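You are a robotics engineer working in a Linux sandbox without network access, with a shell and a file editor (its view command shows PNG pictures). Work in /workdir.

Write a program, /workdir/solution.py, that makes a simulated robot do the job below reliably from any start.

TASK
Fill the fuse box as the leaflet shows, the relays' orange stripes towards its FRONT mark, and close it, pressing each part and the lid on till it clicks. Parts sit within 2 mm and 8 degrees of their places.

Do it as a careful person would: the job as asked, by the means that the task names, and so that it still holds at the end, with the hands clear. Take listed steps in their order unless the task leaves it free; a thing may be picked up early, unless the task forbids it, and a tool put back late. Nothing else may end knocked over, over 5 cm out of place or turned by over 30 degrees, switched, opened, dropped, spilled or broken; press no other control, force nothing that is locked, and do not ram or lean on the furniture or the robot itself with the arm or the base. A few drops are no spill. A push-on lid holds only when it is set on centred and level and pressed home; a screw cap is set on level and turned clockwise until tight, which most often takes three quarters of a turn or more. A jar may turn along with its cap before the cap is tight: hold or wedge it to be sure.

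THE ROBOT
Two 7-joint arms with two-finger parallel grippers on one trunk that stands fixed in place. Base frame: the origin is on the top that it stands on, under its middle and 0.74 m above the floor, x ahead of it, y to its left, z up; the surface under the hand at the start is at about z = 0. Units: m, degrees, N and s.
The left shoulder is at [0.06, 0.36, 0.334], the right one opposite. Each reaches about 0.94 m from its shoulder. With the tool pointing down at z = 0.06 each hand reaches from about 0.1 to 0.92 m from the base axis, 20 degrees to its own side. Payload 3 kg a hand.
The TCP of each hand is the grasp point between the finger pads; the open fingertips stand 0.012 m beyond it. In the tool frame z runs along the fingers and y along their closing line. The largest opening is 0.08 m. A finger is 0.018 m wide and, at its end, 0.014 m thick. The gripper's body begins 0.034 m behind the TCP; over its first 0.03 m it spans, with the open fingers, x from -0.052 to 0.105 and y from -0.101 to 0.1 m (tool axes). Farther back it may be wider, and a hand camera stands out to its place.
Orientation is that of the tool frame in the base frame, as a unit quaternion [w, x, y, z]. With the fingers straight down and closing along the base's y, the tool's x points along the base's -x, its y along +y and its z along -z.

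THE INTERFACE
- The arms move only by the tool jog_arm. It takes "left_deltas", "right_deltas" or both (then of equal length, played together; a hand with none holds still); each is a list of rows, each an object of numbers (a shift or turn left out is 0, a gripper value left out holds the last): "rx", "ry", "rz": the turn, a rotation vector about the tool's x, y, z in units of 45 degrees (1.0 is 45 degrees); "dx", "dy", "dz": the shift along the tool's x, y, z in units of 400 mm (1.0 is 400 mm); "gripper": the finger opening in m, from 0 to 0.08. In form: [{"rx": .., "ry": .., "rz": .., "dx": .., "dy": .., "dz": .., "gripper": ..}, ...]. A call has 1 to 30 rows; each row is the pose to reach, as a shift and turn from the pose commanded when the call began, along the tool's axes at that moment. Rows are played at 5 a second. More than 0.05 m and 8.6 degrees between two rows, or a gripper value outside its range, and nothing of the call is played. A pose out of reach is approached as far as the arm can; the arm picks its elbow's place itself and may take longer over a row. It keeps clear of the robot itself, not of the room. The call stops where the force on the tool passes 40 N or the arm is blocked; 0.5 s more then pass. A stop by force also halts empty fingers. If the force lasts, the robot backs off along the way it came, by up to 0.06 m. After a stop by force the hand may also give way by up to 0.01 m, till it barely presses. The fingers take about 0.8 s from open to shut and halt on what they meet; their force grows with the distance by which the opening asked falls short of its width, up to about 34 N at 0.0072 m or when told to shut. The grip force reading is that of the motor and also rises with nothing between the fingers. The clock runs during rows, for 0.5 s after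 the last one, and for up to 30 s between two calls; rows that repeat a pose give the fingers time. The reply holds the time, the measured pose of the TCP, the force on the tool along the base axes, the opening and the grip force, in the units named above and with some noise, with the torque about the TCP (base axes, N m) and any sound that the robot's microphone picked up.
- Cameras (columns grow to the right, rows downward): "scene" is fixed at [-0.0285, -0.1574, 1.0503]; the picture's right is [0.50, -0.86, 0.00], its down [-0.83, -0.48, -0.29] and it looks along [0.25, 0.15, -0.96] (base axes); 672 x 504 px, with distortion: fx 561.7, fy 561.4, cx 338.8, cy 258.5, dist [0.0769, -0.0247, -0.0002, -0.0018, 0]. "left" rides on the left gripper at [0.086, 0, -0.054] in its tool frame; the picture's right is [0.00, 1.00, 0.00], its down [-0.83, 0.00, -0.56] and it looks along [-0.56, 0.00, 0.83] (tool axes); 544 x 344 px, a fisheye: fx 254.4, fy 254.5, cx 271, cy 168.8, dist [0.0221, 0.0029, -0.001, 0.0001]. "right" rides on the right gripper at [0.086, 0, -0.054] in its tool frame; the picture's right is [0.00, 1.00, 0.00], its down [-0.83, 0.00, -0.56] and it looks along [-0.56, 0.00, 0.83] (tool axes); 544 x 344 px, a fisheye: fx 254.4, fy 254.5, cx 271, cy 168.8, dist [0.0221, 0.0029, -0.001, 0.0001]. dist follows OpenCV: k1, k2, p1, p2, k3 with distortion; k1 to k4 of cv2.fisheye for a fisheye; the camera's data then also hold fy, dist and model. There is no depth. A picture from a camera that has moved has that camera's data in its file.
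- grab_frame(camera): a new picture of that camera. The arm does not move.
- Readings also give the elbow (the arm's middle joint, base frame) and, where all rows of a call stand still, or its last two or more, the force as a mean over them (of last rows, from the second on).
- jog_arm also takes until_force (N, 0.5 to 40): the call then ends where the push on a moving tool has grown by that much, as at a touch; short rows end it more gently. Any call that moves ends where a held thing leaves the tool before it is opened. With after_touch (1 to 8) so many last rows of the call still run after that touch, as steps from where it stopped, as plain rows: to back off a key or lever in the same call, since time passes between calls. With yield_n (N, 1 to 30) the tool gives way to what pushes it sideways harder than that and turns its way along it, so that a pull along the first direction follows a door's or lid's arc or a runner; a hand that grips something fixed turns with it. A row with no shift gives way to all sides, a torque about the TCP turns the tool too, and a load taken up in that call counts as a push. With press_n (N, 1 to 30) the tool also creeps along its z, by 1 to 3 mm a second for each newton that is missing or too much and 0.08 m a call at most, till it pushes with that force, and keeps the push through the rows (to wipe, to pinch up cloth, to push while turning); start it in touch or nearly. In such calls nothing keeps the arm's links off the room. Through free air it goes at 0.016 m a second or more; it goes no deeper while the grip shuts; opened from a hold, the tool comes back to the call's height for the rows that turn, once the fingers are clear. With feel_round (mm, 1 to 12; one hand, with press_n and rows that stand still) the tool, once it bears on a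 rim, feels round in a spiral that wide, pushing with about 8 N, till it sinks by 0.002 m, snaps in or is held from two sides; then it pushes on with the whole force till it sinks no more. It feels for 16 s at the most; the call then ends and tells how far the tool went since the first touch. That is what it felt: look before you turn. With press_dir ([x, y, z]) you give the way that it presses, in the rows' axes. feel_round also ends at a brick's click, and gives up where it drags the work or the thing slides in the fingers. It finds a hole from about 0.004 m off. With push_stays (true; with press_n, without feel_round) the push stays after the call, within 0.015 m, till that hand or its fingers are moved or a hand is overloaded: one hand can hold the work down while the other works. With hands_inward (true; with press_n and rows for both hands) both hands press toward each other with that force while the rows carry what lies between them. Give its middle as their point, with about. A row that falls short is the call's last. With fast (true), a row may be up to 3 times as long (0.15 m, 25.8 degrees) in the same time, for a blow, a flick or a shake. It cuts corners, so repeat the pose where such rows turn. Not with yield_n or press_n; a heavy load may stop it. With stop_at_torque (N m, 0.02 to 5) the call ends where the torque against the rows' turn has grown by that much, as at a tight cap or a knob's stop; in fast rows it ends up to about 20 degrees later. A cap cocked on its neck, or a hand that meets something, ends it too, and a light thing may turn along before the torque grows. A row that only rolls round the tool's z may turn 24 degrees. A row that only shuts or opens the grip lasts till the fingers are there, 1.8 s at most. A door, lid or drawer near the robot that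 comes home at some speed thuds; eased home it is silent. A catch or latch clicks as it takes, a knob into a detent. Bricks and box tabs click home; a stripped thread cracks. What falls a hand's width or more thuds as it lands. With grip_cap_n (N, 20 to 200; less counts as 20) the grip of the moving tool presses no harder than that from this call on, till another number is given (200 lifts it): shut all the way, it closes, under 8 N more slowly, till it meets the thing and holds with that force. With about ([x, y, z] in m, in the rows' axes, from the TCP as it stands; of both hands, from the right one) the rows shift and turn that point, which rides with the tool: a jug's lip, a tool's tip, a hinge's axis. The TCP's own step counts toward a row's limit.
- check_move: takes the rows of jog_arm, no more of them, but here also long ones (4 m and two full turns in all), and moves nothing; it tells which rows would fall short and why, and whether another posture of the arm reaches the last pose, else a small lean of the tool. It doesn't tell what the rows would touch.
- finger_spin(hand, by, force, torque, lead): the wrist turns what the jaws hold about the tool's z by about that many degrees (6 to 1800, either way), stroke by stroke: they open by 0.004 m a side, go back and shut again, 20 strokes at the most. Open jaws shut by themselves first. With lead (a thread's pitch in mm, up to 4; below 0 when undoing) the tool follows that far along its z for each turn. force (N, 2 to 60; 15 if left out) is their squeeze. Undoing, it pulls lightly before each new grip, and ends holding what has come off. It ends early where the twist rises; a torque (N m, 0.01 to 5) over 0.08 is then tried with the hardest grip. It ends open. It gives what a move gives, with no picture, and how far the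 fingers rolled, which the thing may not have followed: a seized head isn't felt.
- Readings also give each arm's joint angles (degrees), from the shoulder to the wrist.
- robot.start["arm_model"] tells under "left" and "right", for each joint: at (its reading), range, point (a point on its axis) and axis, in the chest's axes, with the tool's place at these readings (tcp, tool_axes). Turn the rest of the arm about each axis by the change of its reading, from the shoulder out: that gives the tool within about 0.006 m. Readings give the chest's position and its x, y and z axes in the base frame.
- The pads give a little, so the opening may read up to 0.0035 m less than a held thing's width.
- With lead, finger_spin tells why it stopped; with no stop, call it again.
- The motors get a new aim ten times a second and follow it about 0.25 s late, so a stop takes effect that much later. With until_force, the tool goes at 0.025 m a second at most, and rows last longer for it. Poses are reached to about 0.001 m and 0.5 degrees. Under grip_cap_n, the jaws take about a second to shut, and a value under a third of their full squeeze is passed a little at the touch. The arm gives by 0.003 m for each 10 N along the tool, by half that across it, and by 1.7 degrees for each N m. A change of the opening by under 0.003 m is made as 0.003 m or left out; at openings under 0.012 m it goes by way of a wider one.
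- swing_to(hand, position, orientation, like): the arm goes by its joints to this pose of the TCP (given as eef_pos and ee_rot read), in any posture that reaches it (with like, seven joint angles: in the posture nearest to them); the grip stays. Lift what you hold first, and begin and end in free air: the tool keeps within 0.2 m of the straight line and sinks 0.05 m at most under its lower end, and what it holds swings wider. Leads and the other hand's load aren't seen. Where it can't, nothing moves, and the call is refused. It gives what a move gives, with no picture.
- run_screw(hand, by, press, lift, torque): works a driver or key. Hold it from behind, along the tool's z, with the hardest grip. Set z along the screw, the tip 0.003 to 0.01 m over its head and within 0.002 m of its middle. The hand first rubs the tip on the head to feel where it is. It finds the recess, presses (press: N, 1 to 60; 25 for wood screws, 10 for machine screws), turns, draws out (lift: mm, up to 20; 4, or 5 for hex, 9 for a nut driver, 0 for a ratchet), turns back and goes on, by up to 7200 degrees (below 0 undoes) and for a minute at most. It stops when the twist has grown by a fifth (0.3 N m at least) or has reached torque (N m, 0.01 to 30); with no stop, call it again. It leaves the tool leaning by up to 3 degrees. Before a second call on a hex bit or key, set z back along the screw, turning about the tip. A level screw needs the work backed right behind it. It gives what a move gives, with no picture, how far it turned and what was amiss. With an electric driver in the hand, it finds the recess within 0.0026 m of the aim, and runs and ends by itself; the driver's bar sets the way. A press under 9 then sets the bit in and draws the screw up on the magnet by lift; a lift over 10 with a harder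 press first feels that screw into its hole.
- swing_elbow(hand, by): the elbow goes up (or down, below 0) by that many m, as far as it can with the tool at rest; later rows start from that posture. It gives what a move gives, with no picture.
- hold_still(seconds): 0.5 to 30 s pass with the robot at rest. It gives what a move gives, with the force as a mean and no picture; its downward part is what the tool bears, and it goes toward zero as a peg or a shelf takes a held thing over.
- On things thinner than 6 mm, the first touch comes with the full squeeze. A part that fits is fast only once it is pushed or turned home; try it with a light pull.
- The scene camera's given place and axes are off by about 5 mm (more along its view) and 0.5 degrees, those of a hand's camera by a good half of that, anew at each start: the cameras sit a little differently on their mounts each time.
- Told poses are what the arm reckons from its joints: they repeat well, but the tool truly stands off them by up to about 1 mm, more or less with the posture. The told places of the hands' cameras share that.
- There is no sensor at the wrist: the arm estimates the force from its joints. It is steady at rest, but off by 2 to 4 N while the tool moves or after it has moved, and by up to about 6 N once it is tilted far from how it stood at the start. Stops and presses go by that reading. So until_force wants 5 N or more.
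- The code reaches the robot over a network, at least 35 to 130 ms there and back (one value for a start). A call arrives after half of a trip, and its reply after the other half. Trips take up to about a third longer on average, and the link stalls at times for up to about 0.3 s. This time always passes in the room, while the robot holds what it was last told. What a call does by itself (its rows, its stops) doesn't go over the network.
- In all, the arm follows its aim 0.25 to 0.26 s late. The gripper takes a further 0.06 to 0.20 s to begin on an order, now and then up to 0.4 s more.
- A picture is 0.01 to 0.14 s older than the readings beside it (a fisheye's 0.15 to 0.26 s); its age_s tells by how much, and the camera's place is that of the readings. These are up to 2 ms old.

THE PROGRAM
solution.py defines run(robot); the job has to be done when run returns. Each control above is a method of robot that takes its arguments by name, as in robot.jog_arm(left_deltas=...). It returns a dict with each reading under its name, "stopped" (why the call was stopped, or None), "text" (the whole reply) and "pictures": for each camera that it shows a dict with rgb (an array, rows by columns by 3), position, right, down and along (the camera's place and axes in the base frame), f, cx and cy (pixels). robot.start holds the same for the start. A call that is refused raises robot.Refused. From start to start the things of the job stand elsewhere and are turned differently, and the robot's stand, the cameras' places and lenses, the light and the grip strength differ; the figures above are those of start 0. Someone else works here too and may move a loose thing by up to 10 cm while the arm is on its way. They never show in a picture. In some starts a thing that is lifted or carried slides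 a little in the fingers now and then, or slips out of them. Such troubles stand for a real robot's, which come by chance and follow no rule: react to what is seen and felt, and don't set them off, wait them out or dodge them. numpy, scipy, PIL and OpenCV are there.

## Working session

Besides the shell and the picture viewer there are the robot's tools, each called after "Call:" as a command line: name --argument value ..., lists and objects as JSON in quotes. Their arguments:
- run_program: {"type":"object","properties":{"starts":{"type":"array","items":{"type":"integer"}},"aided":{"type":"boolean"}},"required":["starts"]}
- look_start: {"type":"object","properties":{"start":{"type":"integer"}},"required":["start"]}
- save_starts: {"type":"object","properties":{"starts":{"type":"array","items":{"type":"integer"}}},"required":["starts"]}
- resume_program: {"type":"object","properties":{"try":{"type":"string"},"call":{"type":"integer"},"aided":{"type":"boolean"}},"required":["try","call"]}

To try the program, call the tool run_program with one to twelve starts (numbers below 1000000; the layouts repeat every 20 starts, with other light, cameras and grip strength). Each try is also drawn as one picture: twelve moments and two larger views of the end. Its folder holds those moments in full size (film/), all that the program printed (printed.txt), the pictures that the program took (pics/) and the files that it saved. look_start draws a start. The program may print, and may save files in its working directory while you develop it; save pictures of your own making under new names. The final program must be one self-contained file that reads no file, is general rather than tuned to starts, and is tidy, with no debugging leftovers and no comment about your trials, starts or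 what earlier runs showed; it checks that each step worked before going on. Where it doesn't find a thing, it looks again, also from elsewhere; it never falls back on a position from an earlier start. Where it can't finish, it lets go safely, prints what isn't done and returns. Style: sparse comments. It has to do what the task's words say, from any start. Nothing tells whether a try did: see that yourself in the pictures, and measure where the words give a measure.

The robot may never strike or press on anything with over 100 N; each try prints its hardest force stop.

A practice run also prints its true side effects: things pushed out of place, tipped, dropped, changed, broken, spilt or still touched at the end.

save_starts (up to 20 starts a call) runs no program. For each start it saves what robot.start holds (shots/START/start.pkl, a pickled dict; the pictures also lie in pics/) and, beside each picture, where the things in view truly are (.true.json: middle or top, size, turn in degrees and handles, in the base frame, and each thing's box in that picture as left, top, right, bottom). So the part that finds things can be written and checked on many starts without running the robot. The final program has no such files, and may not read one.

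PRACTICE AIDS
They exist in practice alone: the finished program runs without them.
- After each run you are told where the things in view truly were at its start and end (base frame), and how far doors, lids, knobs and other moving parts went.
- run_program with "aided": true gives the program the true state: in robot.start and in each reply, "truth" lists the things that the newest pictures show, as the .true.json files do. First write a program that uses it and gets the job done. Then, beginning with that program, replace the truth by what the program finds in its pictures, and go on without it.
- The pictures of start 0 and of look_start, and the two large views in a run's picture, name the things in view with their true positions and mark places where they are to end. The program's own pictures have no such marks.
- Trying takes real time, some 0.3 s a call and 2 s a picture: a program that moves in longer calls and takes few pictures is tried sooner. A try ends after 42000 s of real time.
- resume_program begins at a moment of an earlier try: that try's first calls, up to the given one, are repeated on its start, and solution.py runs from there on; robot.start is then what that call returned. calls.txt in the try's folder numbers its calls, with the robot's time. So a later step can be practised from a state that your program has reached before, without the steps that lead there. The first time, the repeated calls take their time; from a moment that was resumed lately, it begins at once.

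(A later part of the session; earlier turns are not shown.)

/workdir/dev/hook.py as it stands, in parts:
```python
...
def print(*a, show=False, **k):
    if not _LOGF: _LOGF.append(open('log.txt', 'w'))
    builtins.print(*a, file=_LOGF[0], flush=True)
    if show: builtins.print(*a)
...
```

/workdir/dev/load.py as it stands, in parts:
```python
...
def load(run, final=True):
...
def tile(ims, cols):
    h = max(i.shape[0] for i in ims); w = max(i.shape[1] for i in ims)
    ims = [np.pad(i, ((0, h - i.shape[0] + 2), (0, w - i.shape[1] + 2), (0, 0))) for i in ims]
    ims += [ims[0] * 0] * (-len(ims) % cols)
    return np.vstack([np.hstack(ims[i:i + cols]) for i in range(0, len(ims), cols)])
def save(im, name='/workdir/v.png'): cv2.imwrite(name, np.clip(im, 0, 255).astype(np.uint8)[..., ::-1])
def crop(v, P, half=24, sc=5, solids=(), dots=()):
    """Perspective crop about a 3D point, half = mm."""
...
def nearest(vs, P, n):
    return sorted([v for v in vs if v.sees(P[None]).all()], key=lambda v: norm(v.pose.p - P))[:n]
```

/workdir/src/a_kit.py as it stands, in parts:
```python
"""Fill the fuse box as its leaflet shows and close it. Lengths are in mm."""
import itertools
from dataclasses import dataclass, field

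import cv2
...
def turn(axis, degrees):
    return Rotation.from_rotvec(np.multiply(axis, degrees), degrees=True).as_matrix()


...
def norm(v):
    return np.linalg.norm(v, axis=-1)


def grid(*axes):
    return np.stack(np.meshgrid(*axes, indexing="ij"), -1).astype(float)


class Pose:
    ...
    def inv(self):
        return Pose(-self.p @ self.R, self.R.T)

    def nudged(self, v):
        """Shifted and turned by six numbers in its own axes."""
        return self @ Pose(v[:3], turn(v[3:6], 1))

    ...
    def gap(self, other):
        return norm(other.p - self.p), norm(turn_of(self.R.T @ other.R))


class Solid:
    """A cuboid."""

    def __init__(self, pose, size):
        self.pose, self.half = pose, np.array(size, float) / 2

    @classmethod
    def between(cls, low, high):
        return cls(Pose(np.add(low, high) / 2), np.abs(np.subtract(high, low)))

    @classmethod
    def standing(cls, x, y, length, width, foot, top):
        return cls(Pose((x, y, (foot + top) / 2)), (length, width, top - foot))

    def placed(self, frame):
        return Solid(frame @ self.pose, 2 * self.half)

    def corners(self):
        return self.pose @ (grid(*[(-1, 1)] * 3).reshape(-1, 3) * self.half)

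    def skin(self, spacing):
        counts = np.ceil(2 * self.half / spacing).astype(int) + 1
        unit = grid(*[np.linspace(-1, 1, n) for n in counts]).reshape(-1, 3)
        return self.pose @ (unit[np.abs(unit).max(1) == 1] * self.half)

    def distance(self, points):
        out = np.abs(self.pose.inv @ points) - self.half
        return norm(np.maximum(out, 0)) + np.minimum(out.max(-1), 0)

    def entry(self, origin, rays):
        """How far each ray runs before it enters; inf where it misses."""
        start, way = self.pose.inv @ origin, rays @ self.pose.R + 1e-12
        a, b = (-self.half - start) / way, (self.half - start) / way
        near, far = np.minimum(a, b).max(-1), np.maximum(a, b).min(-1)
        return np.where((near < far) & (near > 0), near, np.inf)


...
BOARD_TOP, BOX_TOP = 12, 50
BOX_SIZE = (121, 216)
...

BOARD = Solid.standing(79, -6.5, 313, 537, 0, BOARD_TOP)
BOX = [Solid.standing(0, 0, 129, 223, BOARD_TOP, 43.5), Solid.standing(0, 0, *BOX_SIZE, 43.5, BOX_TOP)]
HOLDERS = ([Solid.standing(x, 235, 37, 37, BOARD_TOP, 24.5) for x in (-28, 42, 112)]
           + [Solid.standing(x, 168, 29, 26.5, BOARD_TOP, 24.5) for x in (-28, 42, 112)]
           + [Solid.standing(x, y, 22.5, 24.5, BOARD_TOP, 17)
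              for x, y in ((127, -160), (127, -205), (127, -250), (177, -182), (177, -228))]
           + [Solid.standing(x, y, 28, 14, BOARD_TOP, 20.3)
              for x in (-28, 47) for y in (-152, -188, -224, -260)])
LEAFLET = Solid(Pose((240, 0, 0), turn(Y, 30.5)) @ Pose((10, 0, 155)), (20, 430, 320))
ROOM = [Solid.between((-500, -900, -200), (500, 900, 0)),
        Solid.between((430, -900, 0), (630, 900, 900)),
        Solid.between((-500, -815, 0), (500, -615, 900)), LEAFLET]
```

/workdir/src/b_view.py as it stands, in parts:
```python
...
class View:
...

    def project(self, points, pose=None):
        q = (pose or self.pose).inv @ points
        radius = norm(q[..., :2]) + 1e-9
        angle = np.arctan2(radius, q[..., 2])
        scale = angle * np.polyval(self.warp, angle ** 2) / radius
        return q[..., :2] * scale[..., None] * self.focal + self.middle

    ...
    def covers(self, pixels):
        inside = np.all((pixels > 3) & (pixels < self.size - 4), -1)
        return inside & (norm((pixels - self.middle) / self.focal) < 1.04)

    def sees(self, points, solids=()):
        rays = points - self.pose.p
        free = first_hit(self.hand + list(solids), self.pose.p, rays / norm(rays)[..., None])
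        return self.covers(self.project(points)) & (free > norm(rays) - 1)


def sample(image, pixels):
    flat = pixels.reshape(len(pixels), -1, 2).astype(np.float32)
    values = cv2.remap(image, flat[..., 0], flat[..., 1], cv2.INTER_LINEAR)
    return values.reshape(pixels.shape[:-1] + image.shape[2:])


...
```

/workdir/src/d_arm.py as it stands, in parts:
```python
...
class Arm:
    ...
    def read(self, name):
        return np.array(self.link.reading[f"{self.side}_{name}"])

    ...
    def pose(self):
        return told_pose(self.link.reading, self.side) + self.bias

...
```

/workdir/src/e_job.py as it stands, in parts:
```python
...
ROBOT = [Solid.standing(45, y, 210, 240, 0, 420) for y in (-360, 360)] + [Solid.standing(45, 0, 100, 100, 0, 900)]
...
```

View /workdir/v.png

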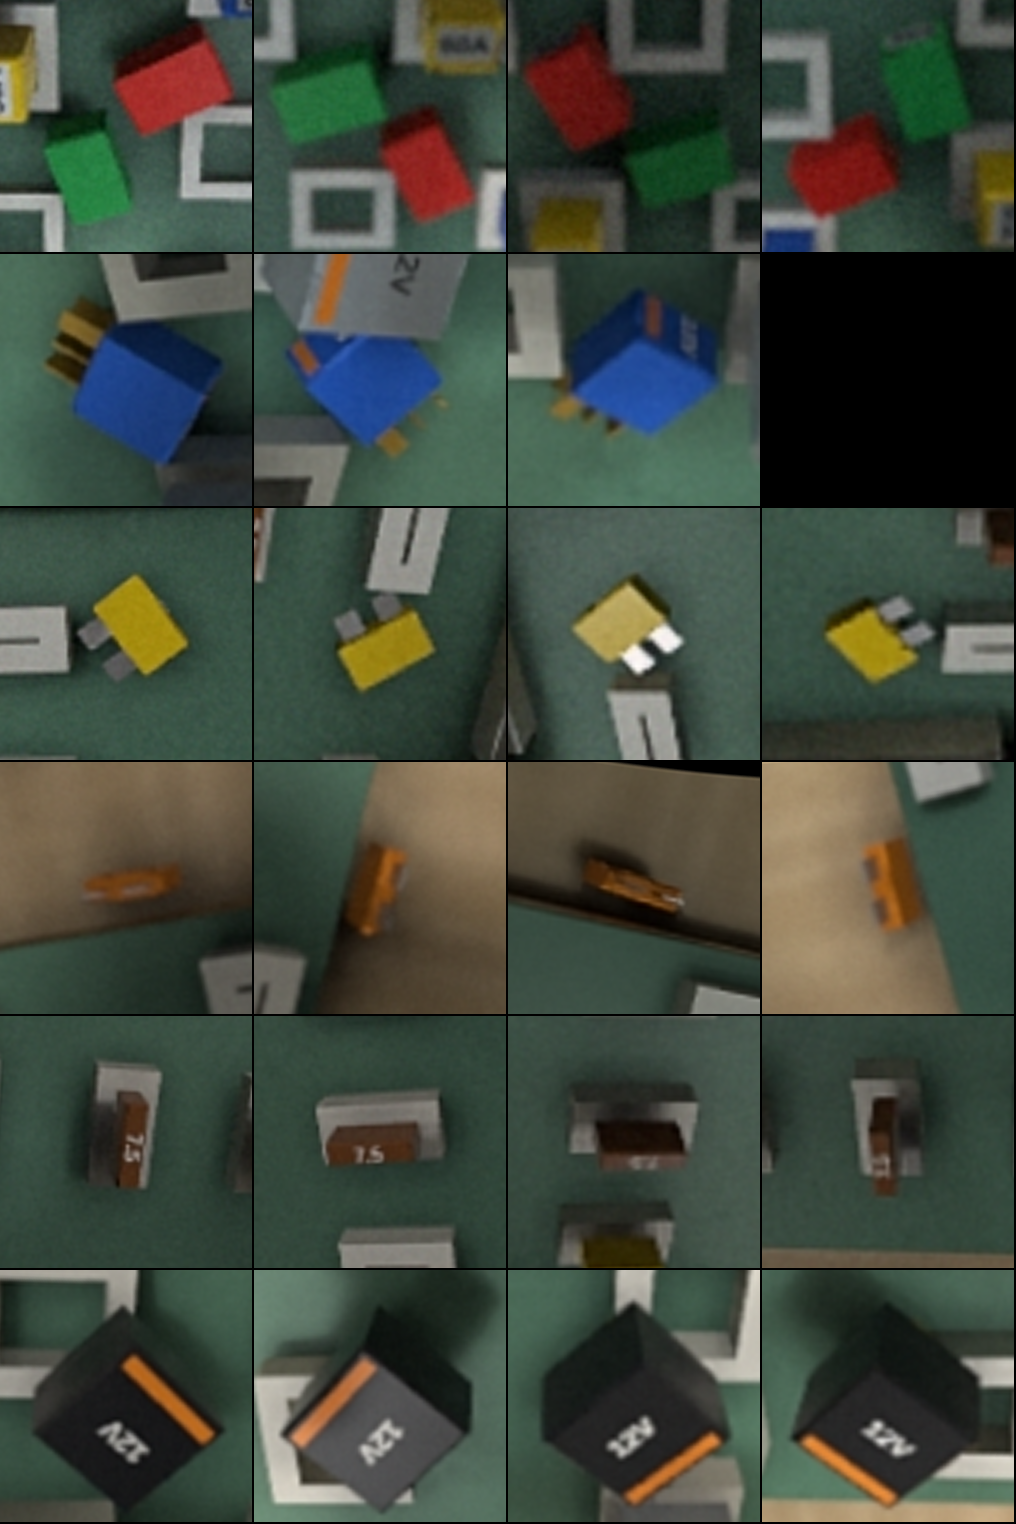

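```bash
cd /workdir && cat > t.py <<'E'
exec(open('dev/load.py').read())
runs=[os.path.basename(d) for d in sorted(glob.glob('runs/01[34]_*'))]
S=[(-28,235,49),(112,235,49),(-28,168,49),(42,168,49),(177,-228,34),(127,-250,34),(47,-188,32.5),(-28,-188,32.5)]
acc=[[] for s in S]; br=[]
for r in runs:
    L,vs=load(r)
    if 'kit' not in L: continue
    kit=Pose(*L['kit'])
    for i,s in enumerate(S):
        g=grid(np.linspace(20,-20,321),np.linspace(20,-20,321),[0])[:,:,0]+s
        for v in nearest(vs[L['first']:],kit@np.array(s,float),3):
            acc[i].append(sample(v.rgb.astype(np.float32),v.project(kit@g)))
            if i==7: br.append(sample(v.rgb.astype(np.float32),v.project(kit@np.array([[[-28+7.3,-188,32.5],[-28-7.3,-188,32.5]]])))[0].mean(0))
ims=[np.median(a,0)*1.3 for a in acc]
for im in ims:
    for k in range(0,321,40): im[k,::4]=(0,255,255); im[::4,k]=(0,255,255)
save(tile(ims,4))
C=np.array(br); f=(C+4)/(C+4).sum(1,keepdims=True); u=np.c_[(f[:,0]-f[:,1])*.707,(f[:,0]+f[:,1]-2*f[:,2])*.408]
print(np.percentile(np.degrees(np.arctan2(u[:,1],u[:,0])),(5,25,50,75,95)),np.percentile(norm(u),(5,25,50,75,95)),np.percentile(C.mean(1),(5,50,95)))
D=pickle.load(open('dev/colours.pkl','rb'))
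for n in sorted({d[0] for d in D}):
    C=np.array([d[3] for d in D if d[0]==n]);B=np.array([d[4] for d in D if d[0]==n]); f=(C+4)/(C+4).sum(1,keepdims=True); u=np.c_[(f[:,0]-f[:,1])*.707,(f[:,0]+f[:,1]-2*f[:,2])*.408]
    print(n,np.percentile(np.degrees(np.arctan2(u[:,1],u[:,0]))%360,(5,25,50,75,95)),np.percentile(norm(u),(5,25,50,75,95)),np.percentile(C.max(1)/B.max(1),(5,50,95)))
E
python t.py
```

```text
[-21.16  53.3   55.34  57.31  66.01] [0.03 0.11 0.2  0.24 0.26] [ 38.69  61.71 141.42]
black [ 37.2   99.1  143.52 217.73 255.08] [0.01 0.02 0.03 0.04 0.05] [0.11 0.3  0.82]
blue [246.73 248.54 249.46 250.45 252.23] [0.18 0.24 0.29 0.31 0.34] [0.61 1.3  2.08]
board [ 83.11 163.4  172.16 179.66 192.31] [0.04 0.07 0.08 0.08 0.1 ] [0.57 1.09 1.62]
green [154.35 158.72 161.87 163.6  166.83] [0.19 0.24 0.29 0.3  0.32] [0.42 0.87 1.21]
grey [ 69.83 101.66 172.52 209.36 235.81] [0.01 0.01 0.02 0.02 0.04] [0.49 1.04 1.7 ]
holder [ 66.61  74.57  85.08 108.23 144.82] [0.01 0.02 0.02 0.03 0.05] [0.37 0.77 1.76]
orange [57.52 59.02 60.2  61.63 64.09] [0.21 0.24 0.28 0.34 0.37] [0.81 1.3  2.41]
pink [  1.05   8.03  11.14  13.97 348.05] [0.11 0.12 0.13 0.14 0.16] [0.65 1.16 1.53]
red [31.55 33.04 33.85 34.79 36.97] [0.23 0.29 0.34 0.41 0.47] [0.44 1.13 1.63]
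stripe [43.64 52.92 54.8  56.77 59.36] [0.09 0.16 0.21 0.26 0.31] [1.04 1.64 2.34]
white [ 69.09  76.11  87.89 118.82 180.44] [0.01 0.02 0.03 0.04 0.05] [0.89 1.28 2.29]
wood [ 62.84  65.79  68.07  72.11 158.66] [0.06 0.08 0.09 0.1  0.12] [0.69 1.44 2.31]
yellow [77.37 79.47 80.9  82.61 87.08] [0.17 0.24 0.28 0.33 0.35] [0.56 1.35 2.7 ]
```

View /workdir/v.png

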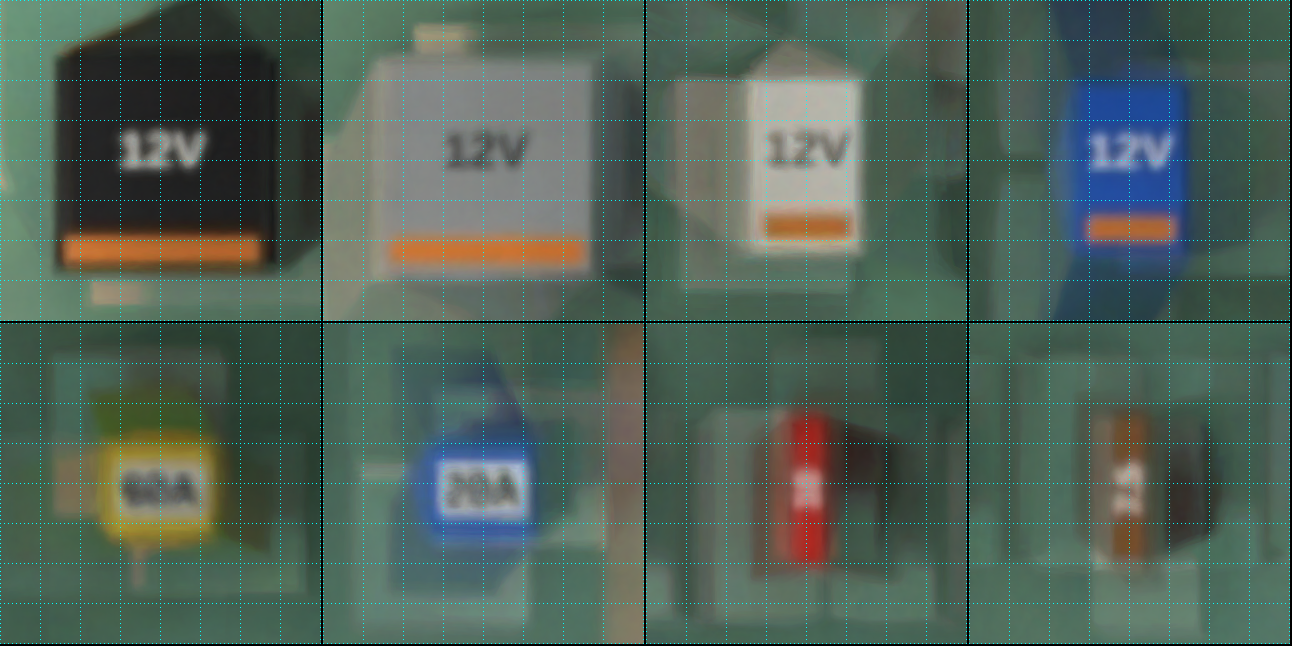

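```bash
cd /workdir && cat > src/c_parts.py <<'E'


# ---------------------------------------------------------------- colours

# Hue in degrees, least and most saturation.
TINTS = {"neutral": (90, 0, 0.015), "board": (172, 0.06, 0.085), "wood": (68, 0.07, 0.1),
         "pink": (10, 0.11, 0.15), "red": (34, 0.2, 0.6), "amber": (57, 0.18, 0.5),
         "yellow": (81, 0.19, 0.5), "green": (161, 0.19, 0.5), "blue": (249, 0.14, 0.5)}
# Colours that share a tint: the tint, the brightness that parts them, and the side of it.
SHADES = {"black": ("neutral", 0.5, -1), "grey": ("neutral", 0.5, 1), "white": ("neutral", 0.5, 1),
          "brown": ("amber", 1.05, -1), "orange": ("amber", 0.75, 1)}


def colour_maps(rgb):
    """For each colour, how much each pixel speaks for it, from -1 to 1."""
    smooth = cv2.GaussianBlur(rgb.astype(np.float32), (0, 0), 0.8) + 4
    red, green, blue = np.moveaxis(smooth / smooth.sum(-1, keepdims=True), -1, 0)
    chroma = 0.707 * (red - green) + 0.408j * (red + green - 2 * blue)
    gaps = {}
    for name, (hue, least, most) in TINTS.items():
        turned = chroma * np.complex64(np.exp(-1j * np.radians(hue)))
        gaps[name] = np.abs(turned - np.clip(turned.real, least, most))
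    best, second = np.partition(list(gaps.values()), 1, axis=0)[:2]
    maps = {name: np.tanh((np.where(gap > best, best, second) - gap) / 0.025) for name, gap in gaps.items()}
    value, ground = smooth.max(-1), np.maximum(maps["board"], 0) + np.maximum(maps["wood"], 0) + 1e-3
    light = cv2.blur(ground * value / np.where(maps["wood"] > 0, 1.4, 1), (71, 71)) / cv2.blur(ground, (71, 71))
    for name, (tint, border, side) in SHADES.items():
        maps[name] = np.minimum(maps[tint], np.tanh(side * np.log(value / light / border) / 0.25))
    maps["brass"] = np.maximum(np.maximum(maps["amber"], maps["yellow"]), 0)
    return {name: m.astype(np.float32) for name, m in maps.items()}


class Sight:
    """A view together with the known things that hide parts in it or look like them."""

    def __init__(self, view, things):
        self.view, self.maps = view, {}
        self.depth = np.full(view.grey.shape, 2000, np.float32)
        self.shows = np.full(view.grey.shape, -1)
        self.things = list(things) + view.hand
        rays = view.all_rays
        for index, solid in enumerate(self.things):
            way, radius = solid.pose.p - view.pose.p, norm(solid.half)
            cone = np.sqrt(way @ way - radius ** 2) if way @ way > radius ** 2 else -np.inf
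            near = np.nonzero(rays @ way > cone)
            depth = solid.entry(view.pose.p, rays[near])
            front = depth < self.depth[near]
            near = near[0][front], near[1][front]
            self.depth[near], self.shows[near] = depth[front], index
        self.depth[~view.covers(view.all_pixels)] = 0

    def evidence(self, colour):
        if colour not in self.maps:
            alike = [thing.colour in (colour, None) or {thing.colour, colour} <= {"white", "grey"}
                     or (colour == "brass" and thing.colour in ("yellow", "orange", "brown"))
                     for thing in self.things] + [False]
            explained = cv2.dilate(np.array(alike, np.uint8)[self.shows], np.ones((3, 3)))
            self.maps[colour] = np.minimum(self.view.colours[colour], 1 - explained)
        return self.maps[colour]

    def look_up(self, points):
        pixels = self.view.project(points).astype(np.float32)
        depth = cv2.remap(self.depth, pixels[..., 0], pixels[..., 1], cv2.INTER_NEAREST)
        return pixels, norm(points - self.view.pose.p) < depth + 1.5


# ---------------------------------------------------------------- the parts
# Part frame: origin in the middle of the top face, z out of it, a relay's stripe towards -x.

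class Kind:
    def __init__(self, name, size, pins, mark, mark_colour, pin_colour=None):
        self.name, self.size, self.keyed = name, np.array(size, float), mark_colour == "amber"
        self.body = Solid.standing(0, 0, *size[:2], -size[2], 0)
        self.pins = [Solid.standing(x, 0, length, width, -size[2] - depth, -size[2])
                     for x, length, width, depth in pins]
        self.height = -min(solid.corners()[:, 2].min() for solid in [self.body] + self.pins)
        self.mark = Solid.standing(mark[0], 0, *mark[1:], -0.1, 0.1)
        body = self.body.dots(np.sqrt(self.size.prod() ** (2 / 3) / 70))
        mark = self.mark.dots(1.2)
        body, mark = body[self.mark.distance(body[:, :3]) > 0.3], mark[mark[:, 5] > 0]
        self.skins = [(None, body), (mark_colour, mark * (1, 1, 1, 1, 1, 1, 2))]
        if pins:
            self.skins.append((pin_colour, np.concatenate([pin.dots(pin.half[0] / 2) for pin in self.pins])))


CUBE = Kind("cube relay", (28, 28, 25), [(0, 20, 20, 11)], (-11.3, 3.4, 25), "amber", "brass")
MICRO = Kind("micro relay", (22, 15, 25), [(0, 16, 10, 11)], (-8.3, 3, 11.5), "amber", "brass")
CARTRIDGE = Kind("cartridge fuse", (12, 14, 22), [], (0, 7.5, 11.5), "neutral")
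BLADE = Kind("blade fuse", (19, 5, 12), [(x, 5.2, 0.8, 7) for x in (-4.6, 4.6)], (0, 5, 3), None, "neutral")


def agreement(kind, colour, p, R, sights, thin=1):
    """For many poses: the picture area that speaks for the part, and the area that it covers."""
    score, area = np.zeros((2, len(p)))
    for sight in sights:
        eye = np.einsum("bi,bij->bj", sight.view.pose.p - p, R)
        for index, (shade, dots) in enumerate(kind.skins):
            dots = dots[::thin]
            rays = eye[:, None] - dots[:, :3]
            reach = norm(rays)
            weight = np.maximum((rays * dots[:, 3:6]).sum(-1), 0) * dots[:, 6] * thin * 250 ** 2 / reach ** 3
            if index == 2:
                weight *= np.isinf(kind.body.entry(dots[:, :3], rays))
            pixels, visible = sight.look_up(dots[:, :3] @ R.transpose(0, 2, 1) + p[:, None])
            weight *= visible
            score += (weight * sample(sight.evidence(shade or colour), pixels)).sum(1)
            area += weight.sum(1) * (index == 0)
    return score, area


def climb(rate, pose, spread, centre, rounds=7):
    """Random search for the best-rated pose near a given one."""
    rng, mean, spread = np.random.default_rng(0), np.zeros(6), np.array(spread, float)
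    for _ in range(rounds):
        moves = mean + spread * rng.normal(size=(70, 6))
        moves[0] = mean
        R = turn(moves[:, 3:], 1) @ pose.R
        p = pose @ centre + moves[:, :3] - R @ centre
        scores = rate(p, R)
        elite = moves[np.argsort(-scores)[:10]]
        mean, spread = elite.mean(0), 0.45 * spread + 0.55 * elite.std(0)
    best = scores.argmax()
    return scores[best], Pose(p[best], R[best])


def outline(body, view):
    """Points on the visible edges of a cuboid, in its own frame, and the edges' directions."""
    eye, points, ways = body.pose.inv @ view.pose.p, [np.zeros((0, 3))], [np.zeros((0, 3))]
    for way in np.eye(3):
        for corner in grid(*[(0,) if along else (-1, 1) for along in way]).reshape(-1, 3):
            if np.any(eye * corner > body.half):
                ends = view.project(body.pose @ ((corner + [way, -way]) * body.half))
                count = int(min(norm(ends[0] - ends[1]) / 5, 12))
                shares = (np.arange(count) + 0.5) / max(count, 1) * 1.7 - 0.85
                points.append((corner + shares[:, None] * way) * body.half)
                ways.append(np.tile(way, (count, 1)))
    return np.concatenate(points), np.concatenate(ways)


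def find_edges(view, points, ways, reach):
    """The nearest strong edge across each point: its pixel, its normal and its weight."""
    pixels = view.project(points)
    along = view.project(points + 0.1 * ways) - pixels
    along /= norm(along)[:, None]
    across, steps = along[:, ::-1] * (1, -1), np.arange(-reach - 1, reach + 1.01, 0.25)
    strip = (pixels[:, None, None] + steps[:, None, None] * across[:, None, None]
             + np.arange(-2, 3)[:, None] * along[:, None, None])
    profile = sample(view.toned, strip, cv2.INTER_CUBIC).mean(2)
    slope, steps = norm(profile[:, 6:] - profile[:, :-6]), steps[4:-4]
    before, here, after = slope[:, :-2], slope[:, 1:-1], slope[:, 2:]
    strength = (here > before) * (here >= after) * here * np.exp(-(steps / reach) ** 2)
    shifts = steps + 0.125 * (before - after) / np.minimum(before - 2 * here + after, -1e-6)
    shift = np.clip(shifts[np.arange(len(points)), strength.argmax(1)], -reach, reach)
    return pixels + shift[:, None] * across, across, np.minimum(strength.max(1), 1)


def snap(body, pose, sights, leeway):
    """Refine a pose by laying the edges of its cuboid on those in the pictures."""
    move, start = np.zeros(6), pose @ body.pose
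    for reach in (3, 2, 1.5):
        edges = []
        for sight in sights:
            now = Solid(start.nudged(move), 2 * body.half)
            points, ways = outline(now, sight.view)
            if len(points):
                visible = sight.look_up((now.pose @ points)[None])[1][0]
                pixels, across, weight = find_edges(sight.view, now.pose @ points, ways @ now.pose.R.T, reach)
                edges.append((sight.view, points, pixels, across * (weight * visible)[:, None]))

        def misses(v):
            at = start.nudged(v)
            return np.concatenate([((view.project(at @ points) - pixels) * across).sum(1)
                                   for view, points, pixels, across in edges] + [0.5 * v / leeway])

        move = least_squares(misses, move, loss="cauchy", f_scale=reach / 4).x
    return start.nudged(move) @ body.pose.inv
E
python - <<'E'
s=open('/workdir/src/a_kit.py').read()
s=s.replace('''    """A cuboid."""

    def __init__(self, pose, size):
        self.pose, self.half = pose, np.array(size, float) / 2

    @classmethod
    def between(cls, low, high):
        return cls(Pose(np.add(low, high) / 2), np.abs(np.subtract(high, low)))

    @classmethod
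    def standing(cls, x, y, length, width, foot, top):
        return cls(Pose((x, y, (foot + top) / 2)), (length, width, top - foot))

    def placed(self, frame):
        return Solid(frame @ self.pose, 2 * self.half)
''','''    """A cuboid. Without a colour it may look like anything."""

    def __init__(self, pose, size, colour=None):
        self.pose, self.half, self.colour = pose, np.array(size, float) / 2, colour

    @classmethod
    def between(cls, low, high, colour=None):
        return cls(Pose(np.add(low, high) / 2), np.abs(np.subtract(high, low)), colour)

    @classmethod
    def standing(cls, x, y, length, width, foot, top, colour=None):
        return cls(Pose((x, y, (foot + top) / 2)), (length, width, top - foot), colour)

    def placed(self, frame, colour=None):
        return Solid(frame @ self.pose, 2 * self.half, colour or self.colour)
''')
s=s.replace('''    def distance(self, points):''','''    def dots(self, spacing):
        """Evenly scattered surface points, each with its normal and its share of the area."""
        rows = []
        for normal in np.r_[np.eye(3), -np.eye(3)]:
            area = 4 * self.half[normal == 0].prod()
            count = np.arange(max(1, round(area / spacing ** 2))) + 0.5
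            unit = np.tile(normal, (len(count), 1))
            unit[:, normal == 0] = 2 * np.c_[count / len(count), count * 0.618034 % 1] - 1
            rows += [np.r_[self.pose @ (u * self.half), normal, area / len(count)] for u in unit]
        return np.array(rows)

    def distance(self, points):''')
s=s.replace("import itertools\nfrom dataclasses import dataclass, field\n","from functools import cached_property\n")
s=s.replace("537, 0, BOARD_TOP)","537, 0, BOARD_TOP, \"board\")")
s=s.replace("BOARD_TOP, 43.5), Solid.standing(0, 0, *BOX_SIZE, 43.5, BOX_TOP)]","BOARD_TOP, 43.5, \"black\"),\n       Solid.standing(0, 0, *BOX_SIZE, 43.5, BOX_TOP, \"black\")]")
s=s.replace("BOARD_TOP, 24.5)","BOARD_TOP, 24.5, \"white\")").replace("BOARD_TOP, 17)","BOARD_TOP, 17, \"white\")").replace("BOARD_TOP, 20.3)","BOARD_TOP, 20.3, \"white\")")
s=s.replace("(500, 900, 0)),","(500, 900, 0), \"wood\"),")
open('/workdir/src/a_kit.py','w').write(s)
s=open('/workdir/src/b_view.py').read()
s=s.replace('''    def project(self, points, pose=None):''','''    @cached_property
    def colours(self):
        return colour_maps(self.rgb)

    @cached_property
    def toned(self):
        return np.sqrt(self.rgb.astype(np.float32) + 6)

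    @property
    def all_pixels(self):
        return grid(*map(np.arange, self.size)).transpose(1, 0, 2)

    @cached_property
    def all_rays(self):
        return self.rays(self.all_pixels).astype(np.float32)

    def project(self, points, pose=None):''')
s=s.replace('''def sample(image, pixels):
    flat = pixels.reshape(len(pixels), -1, 2).astype(np.float32)
    values = cv2.remap(image, flat[..., 0], flat[..., 1], cv2.INTER_LINEAR)''','''def sample(image, pixels, method=cv2.INTER_LINEAR):
    flat = pixels.reshape(len(pixels), -1, 2).astype(np.float32)
    values = cv2.remap(image, flat[..., 0], flat[..., 1], method)''')
open('/workdir/src/b_view.py','w').write(s)
E
cat > t.py <<'E'
exec(open('dev/load.py').read())
COL=dict(board=(0,90,90),wood=(120,100,70),black=(0,0,0),white=(220,220,220),blue=(0,0,255),green=(0,220,0),yellow=(240,240,0),pink=(255,100,200),red=(255,0,0),orange=(255,128,0),brown=(130,50,10))
ims=[]
for r,ii in(('013_start100',(3,5,9)),('013_start109',(0,2,8)),('014_start117',(1,8,10))):
    L,vs=load(r)
    for i in ii:
        v=vs[L['first']+i]; t=time.time(); m=v.colours; dt=time.time()-t
        a=np.array([m[k] for k in COL]); im=np.array(list(COL.values()))[a.argmax(0)]; w=np.clip(a.max(0),0,1)[...,None]
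        ims.append(im*w+(1-w)*128)
print(dt,[len(d) for k in(CUBE,MICRO,CARTRIDGE,BLADE) for _,d in k.skins])
save(tile(ims,3))
E
python t.py
```

```text
0.033983707427978516 [408, 59, 68, 421, 24, 56, 404, 60, 477, 10, 108]
```

View /workdir/v.png

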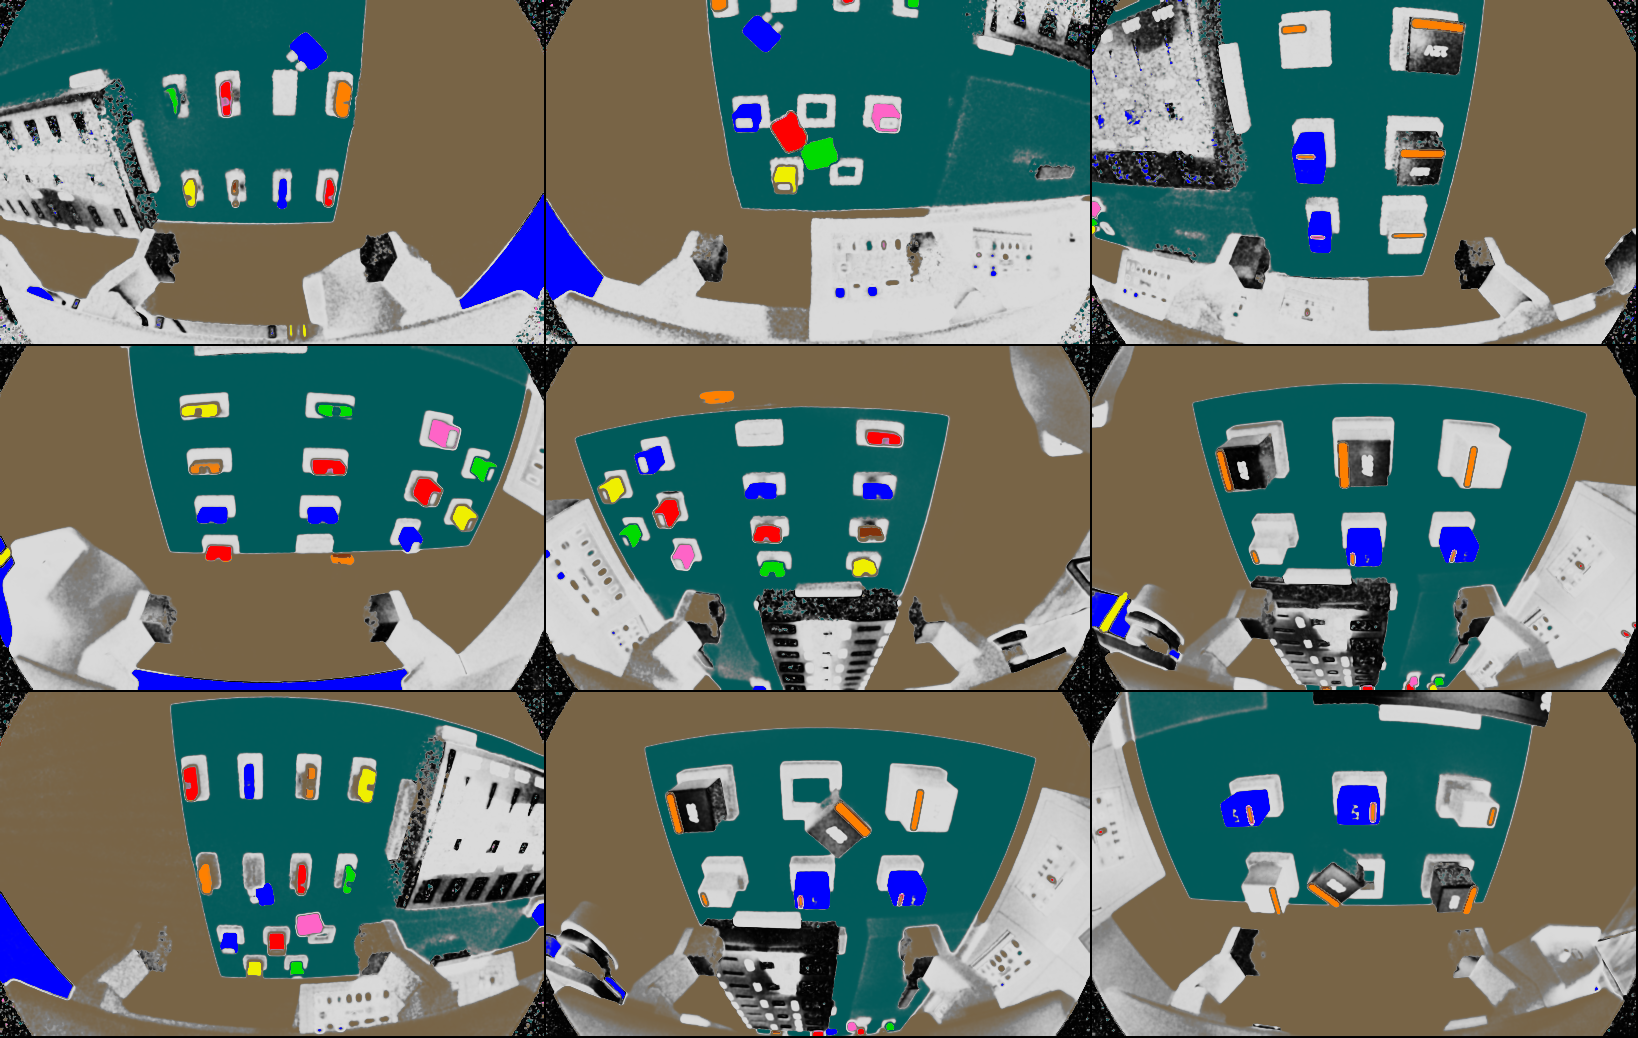

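```bash
cd /workdir && python - <<'E'
s=open('src/c_parts.py').read()
old=s[s.index("    value, ground = smooth.max(-1)"):s.index("    for name, (tint, border, side)")]
new='''    value = smooth.max(-1)
    ground = np.float32((np.maximum(maps["board"], maps["wood"]) > 0.5) & (value > 0.5 * np.median(value))) + 1e-6
    lit = ground * value / np.where(maps["wood"] > 0, 1.4, 1)
    light = (cv2.blur(lit, (71, 71)) + 0.05 * lit.sum() / ground.sum()) / (cv2.blur(ground, (71, 71)) + 0.05)
'''
s=s.replace(old,new)
s=s.replace('''{"black": ("neutral", 0.5, -1), "grey": ("neutral", 0.5, 1), "white": ("neutral", 0.5, 1),
          "brown": ("amber", 1.05, -1), "orange": ("amber", 0.75, 1)}''','''{"black": ("neutral", 0.7, -1), "grey": ("neutral", 0.42, 1), "white": ("neutral", 0.5, 1),
          "brown": ("amber", 1.25, -1), "orange": ("amber", 0.75, 1)}''')
s=s.replace('''def agreement(''','''class Part:
    """A part, the place of its top when it is home, and where it was last seen."""

    def __init__(self, kind, colour, place):
        self.kind, self.colour, self.place = kind, colour, Pose(place)
        self.name, self.pose, self.home = f"{colour} {kind.name}", None, False

    def solids(self, pose=None):
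        pose = pose or self.pose
        return ([self.kind.body.placed(pose, self.colour)]
                + [pin.placed(pose, self.kind.skins[2][0]) for pin in self.kind.pins]) if pose else []

    def rate(self, p, R, sights, thin=1):
        return agreement(self.kind, self.colour, p, R, sights, thin)[0]

    def quality(self, pose, sights):
        """From -1 to 1, how well the pictures bear out this pose."""
        score, area = agreement(self.kind, self.colour, pose.p[None], pose.R[None], sights)
        return score[0] / (area[0] + 150)

    def fit(self, pose, sights, spread, thin=1):
        return climb(lambda p, R: self.rate(p, R, sights, thin), pose, spread, self.kind.body.pose.p)


def leaflet_steps():
    """The leaflet's plan, step by step; each row runs from the left to the right."""
    def row(kind, colours, x, ys, top):
        return [Part(kind, colour, (x, y, top)) for colour, y in zip(colours.split(), ys)]

    return [row(CUBE, "black grey black", 41.5, (86.2, 42.2, -1.8), 63),
            row(MICRO, "blue white blue", 41.5, (-37.8, -65.8, -93.8), 63),
            row(CARTRIDGE, "green pink yellow blue red", 0.4, (86.4, 43.2, 0, -43.2, -86.4), 63),
            row(BLADE, "red blue orange yellow", -37.5, (94.5, 67.5, 40.5, 13.5), 58),
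            row(BLADE, "red green brown blue", -37.5, (-13.5, -40.5, -67.5, -94.5), 58)]


def agreement(''')
s+='''

# ---------------------------------------------------------------- searching

ATTITUDES = [turn(axis, angle) for axis, angle in ((X, 0), (X, 180), (X, 90), (X, -90), (Y, 90), (Y, -90))]


def floor_under(points, floors):
    """The height of the highest of the level solids under each point."""
    tops = [np.where(np.all(np.abs(s.pose.inv @ points)[..., :2] < s.half[:2], -1), s.pose.p[2] + s.half[2], 0)
            for s in floors]
    return np.max(tops, 0)


def likely_spots(part, sights, floors, middle, reach):
    """Where several pictures agree on the part's colour."""
    plan = middle * (1, 1, 0) + grid(*[np.arange(-r, r + 1, 2) for r in reach], [0])[:, :, 0]
    plan[..., 2] = floor_under(plan, floors)
    kind, layers = part.kind, []
    for height in (kind.size.min() / 2, kind.height - kind.size[2] / 2):
        total, count = np.zeros((2,) + plan.shape[:2])
        for sight in sights:
            pixels, visible = sight.look_up(plan + height * Z)
            total += visible * sample(sight.evidence(part.colour), pixels)
            count += visible
        layers.append(cv2.GaussianBlur(np.maximum(total / (count + 1), 0), (0, 0), kind.size.mean() / 8))
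    votes, spots = np.max(layers, 0), []
    while len(spots) < 3 and votes.max() > 0.1:
        spots.append(plan.reshape(-1, 3)[votes.argmax()])
        votes[norm(plan[..., :2] - spots[-1][:2]) < kind.size.max()] = 0
    return spots


def nearest(sights, point, count=6):
    seeing = [sight for sight in sights if sight.view.sees(point[None])[0]]
    return sorted(seeing, key=lambda sight: norm(sight.view.pose.p - point))[:count]


def resting_poses(part, sights, floors, spot):
    """Scored poses of the part at rest near a spot, the best first."""
    kind, found = part.kind, []
    corners = np.concatenate([solid.corners() for solid in [kind.body] + kind.pins])
    trials = grid([-4, 0, 4], [-4, 0, 4], [0, 5], np.arange(0, 360, 15)).reshape(-1, 4)
    for attitude in ATTITUDES[:6 if kind.keyed else 5]:
        R = turn(trials[:, 3:] * Z, 1) @ attitude
        p = (spot + trials[:, :3] * (1, 1, 0) - R @ kind.body.pose.p) * (1, 1, 0)
        p[:, 2] = floor_under(p + R @ kind.body.pose.p, floors) + trials[:, 2] - (corners @ attitude[2]).min()
        scores = part.rate(p, R, sights, 5)
        for _ in range(4 if kind.keyed else 2):
            best = scores.argmax()
            found.append((scores[best], Pose(p[best], R[best])))
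            scores[np.abs((trials[:, 3] - trials[best, 3] + 180) % 360 - 180) < 50] = -np.inf
    found = [part.fit(pose, sights, (2, 2, 1.5, 3, 3, 7), 3) for _, pose in sorted(found, key=lambda f: -f[0])[:8]]
    return sorted([part.fit(pose, sights, (0.6, 0.6, 0.6, 2, 2, 2)) for _, pose in
                   sorted(found, key=lambda f: -f[0])[:5]], key=lambda f: -f[0])
'''
open('src/c_parts.py','w').write(s)
E
cat > dev/ptest.py <<'E'
exec(open('/workdir/dev/load.py').read())
def analyse(r):
    L,vs=load(r); kit=Pose(*L['kit']); vs=vs[L['first']:]
    fx=[s.placed(kit) for s in [BOARD]+BOX+HOLDERS+ROOM+[Solid.standing(155,0,129,223,12,37,'white'),Solid.standing(155,0,14,56,37,52,'black')]]+ROBOT
    floors=fx[:3]
    parts=sum(leaflet_steps(),[])
    t=time.time()
    sights=[Sight(v,fx) for v in vs]
    cands=[]
    for h in HOLDERS:
        kind={18.5:CUBE,14.5:MICRO,11.25:CARTRIDGE,14:BLADE}[h.half[0]]
        pose=kit@Pose((*h.pose.p[:2],{CUBE:49,MICRO:49,CARTRIDGE:34,BLADE:32.5}[kind]))
        ss=nearest(sights,pose.p)
        cands+=[(p.quality(pose,ss),p,h,pose) for p in parts if p.kind is kind]
    used=set(); acc=[]; rej=[]
    for q,p,h,pose in sorted(cands,key=lambda c:-c[0]):
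        if p.pose is None and h not in used:
            if q>0.25: p.pose=pose; used.add(h); acc.append((round(q,2),p.name))
            else: rej.append(round(q,2))
    print(r,'held: low',acc[-3:],'rej',rej[:1],'t %.1f'%(time.time()-t))
    ims=[]
    while True:
        missing=[p for p in parts if p.pose is None]
        if not missing: break
        sights=[Sight(v,fx+sum([p.solids() for p in parts],[])) for v in vs]
        p=missing[0]; res=[]
        for spot in likely_spots(p,sights,floors,kit@np.array([40,0,0]),(210,380)):
            ss=nearest(sights,spot+8*Z)
            if ss: res.append((resting_poses(p,ss,floors,spot),ss))
        if not res: print('  none',p.name); parts.remove(p); continue
        res.sort(key=lambda x:-x[0][0][0]); f,ss=res[0]; pose=f[0][1]
        fine=snap(p.kind.body,pose,ss,np.array([1,1,1,2,2,2]))
        c=lambda P:(kit.inv@P)@np.array([0,0,-p.kind.height/2])
        print('  ',p.name,'n',len(res),len(ss),'q %.2f'%p.quality(pose,ss),c(pose).round(1),c(fine).round(1),'z',fine.R[:,2],'x',fine.R[:,0],[(int(s),int(P.gap(pose)[1])) for s,P in f],[int(x[0][0][0]) for x in res[1:]],'t %.1f'%(time.time()-t))
        p.pose=fine
        ims+=([crop(s.view,fine@p.kind.body.pose.p,24,3.5,p.solids(),[fine@p.kind.mark.pose.p]) for s in ss]+[np.zeros((168,168,3),np.uint8)]*3)[:3]
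    return ims
ims=[]
for r in sys.argv[1:]: ims+=analyse(r)
save(tile(ims,9))
E
python dev/ptest.py 013_start100 013_start101 013_start103 013_start108 013_start109 014_start115 014_start117
```

```text
Traceback (most recent call last):
  File "/workdir/dev/ptest.py", line 39, in <module>
    for r in sys.argv[1:]: ims+=analyse(r)
                                ~~~~~~~^^^
  File "/workdir/dev/ptest.py", line 13, in analyse
    ss=nearest(sights,pose.p)
TypeError: nearest() missing 1 required positional argument: 'n'
```

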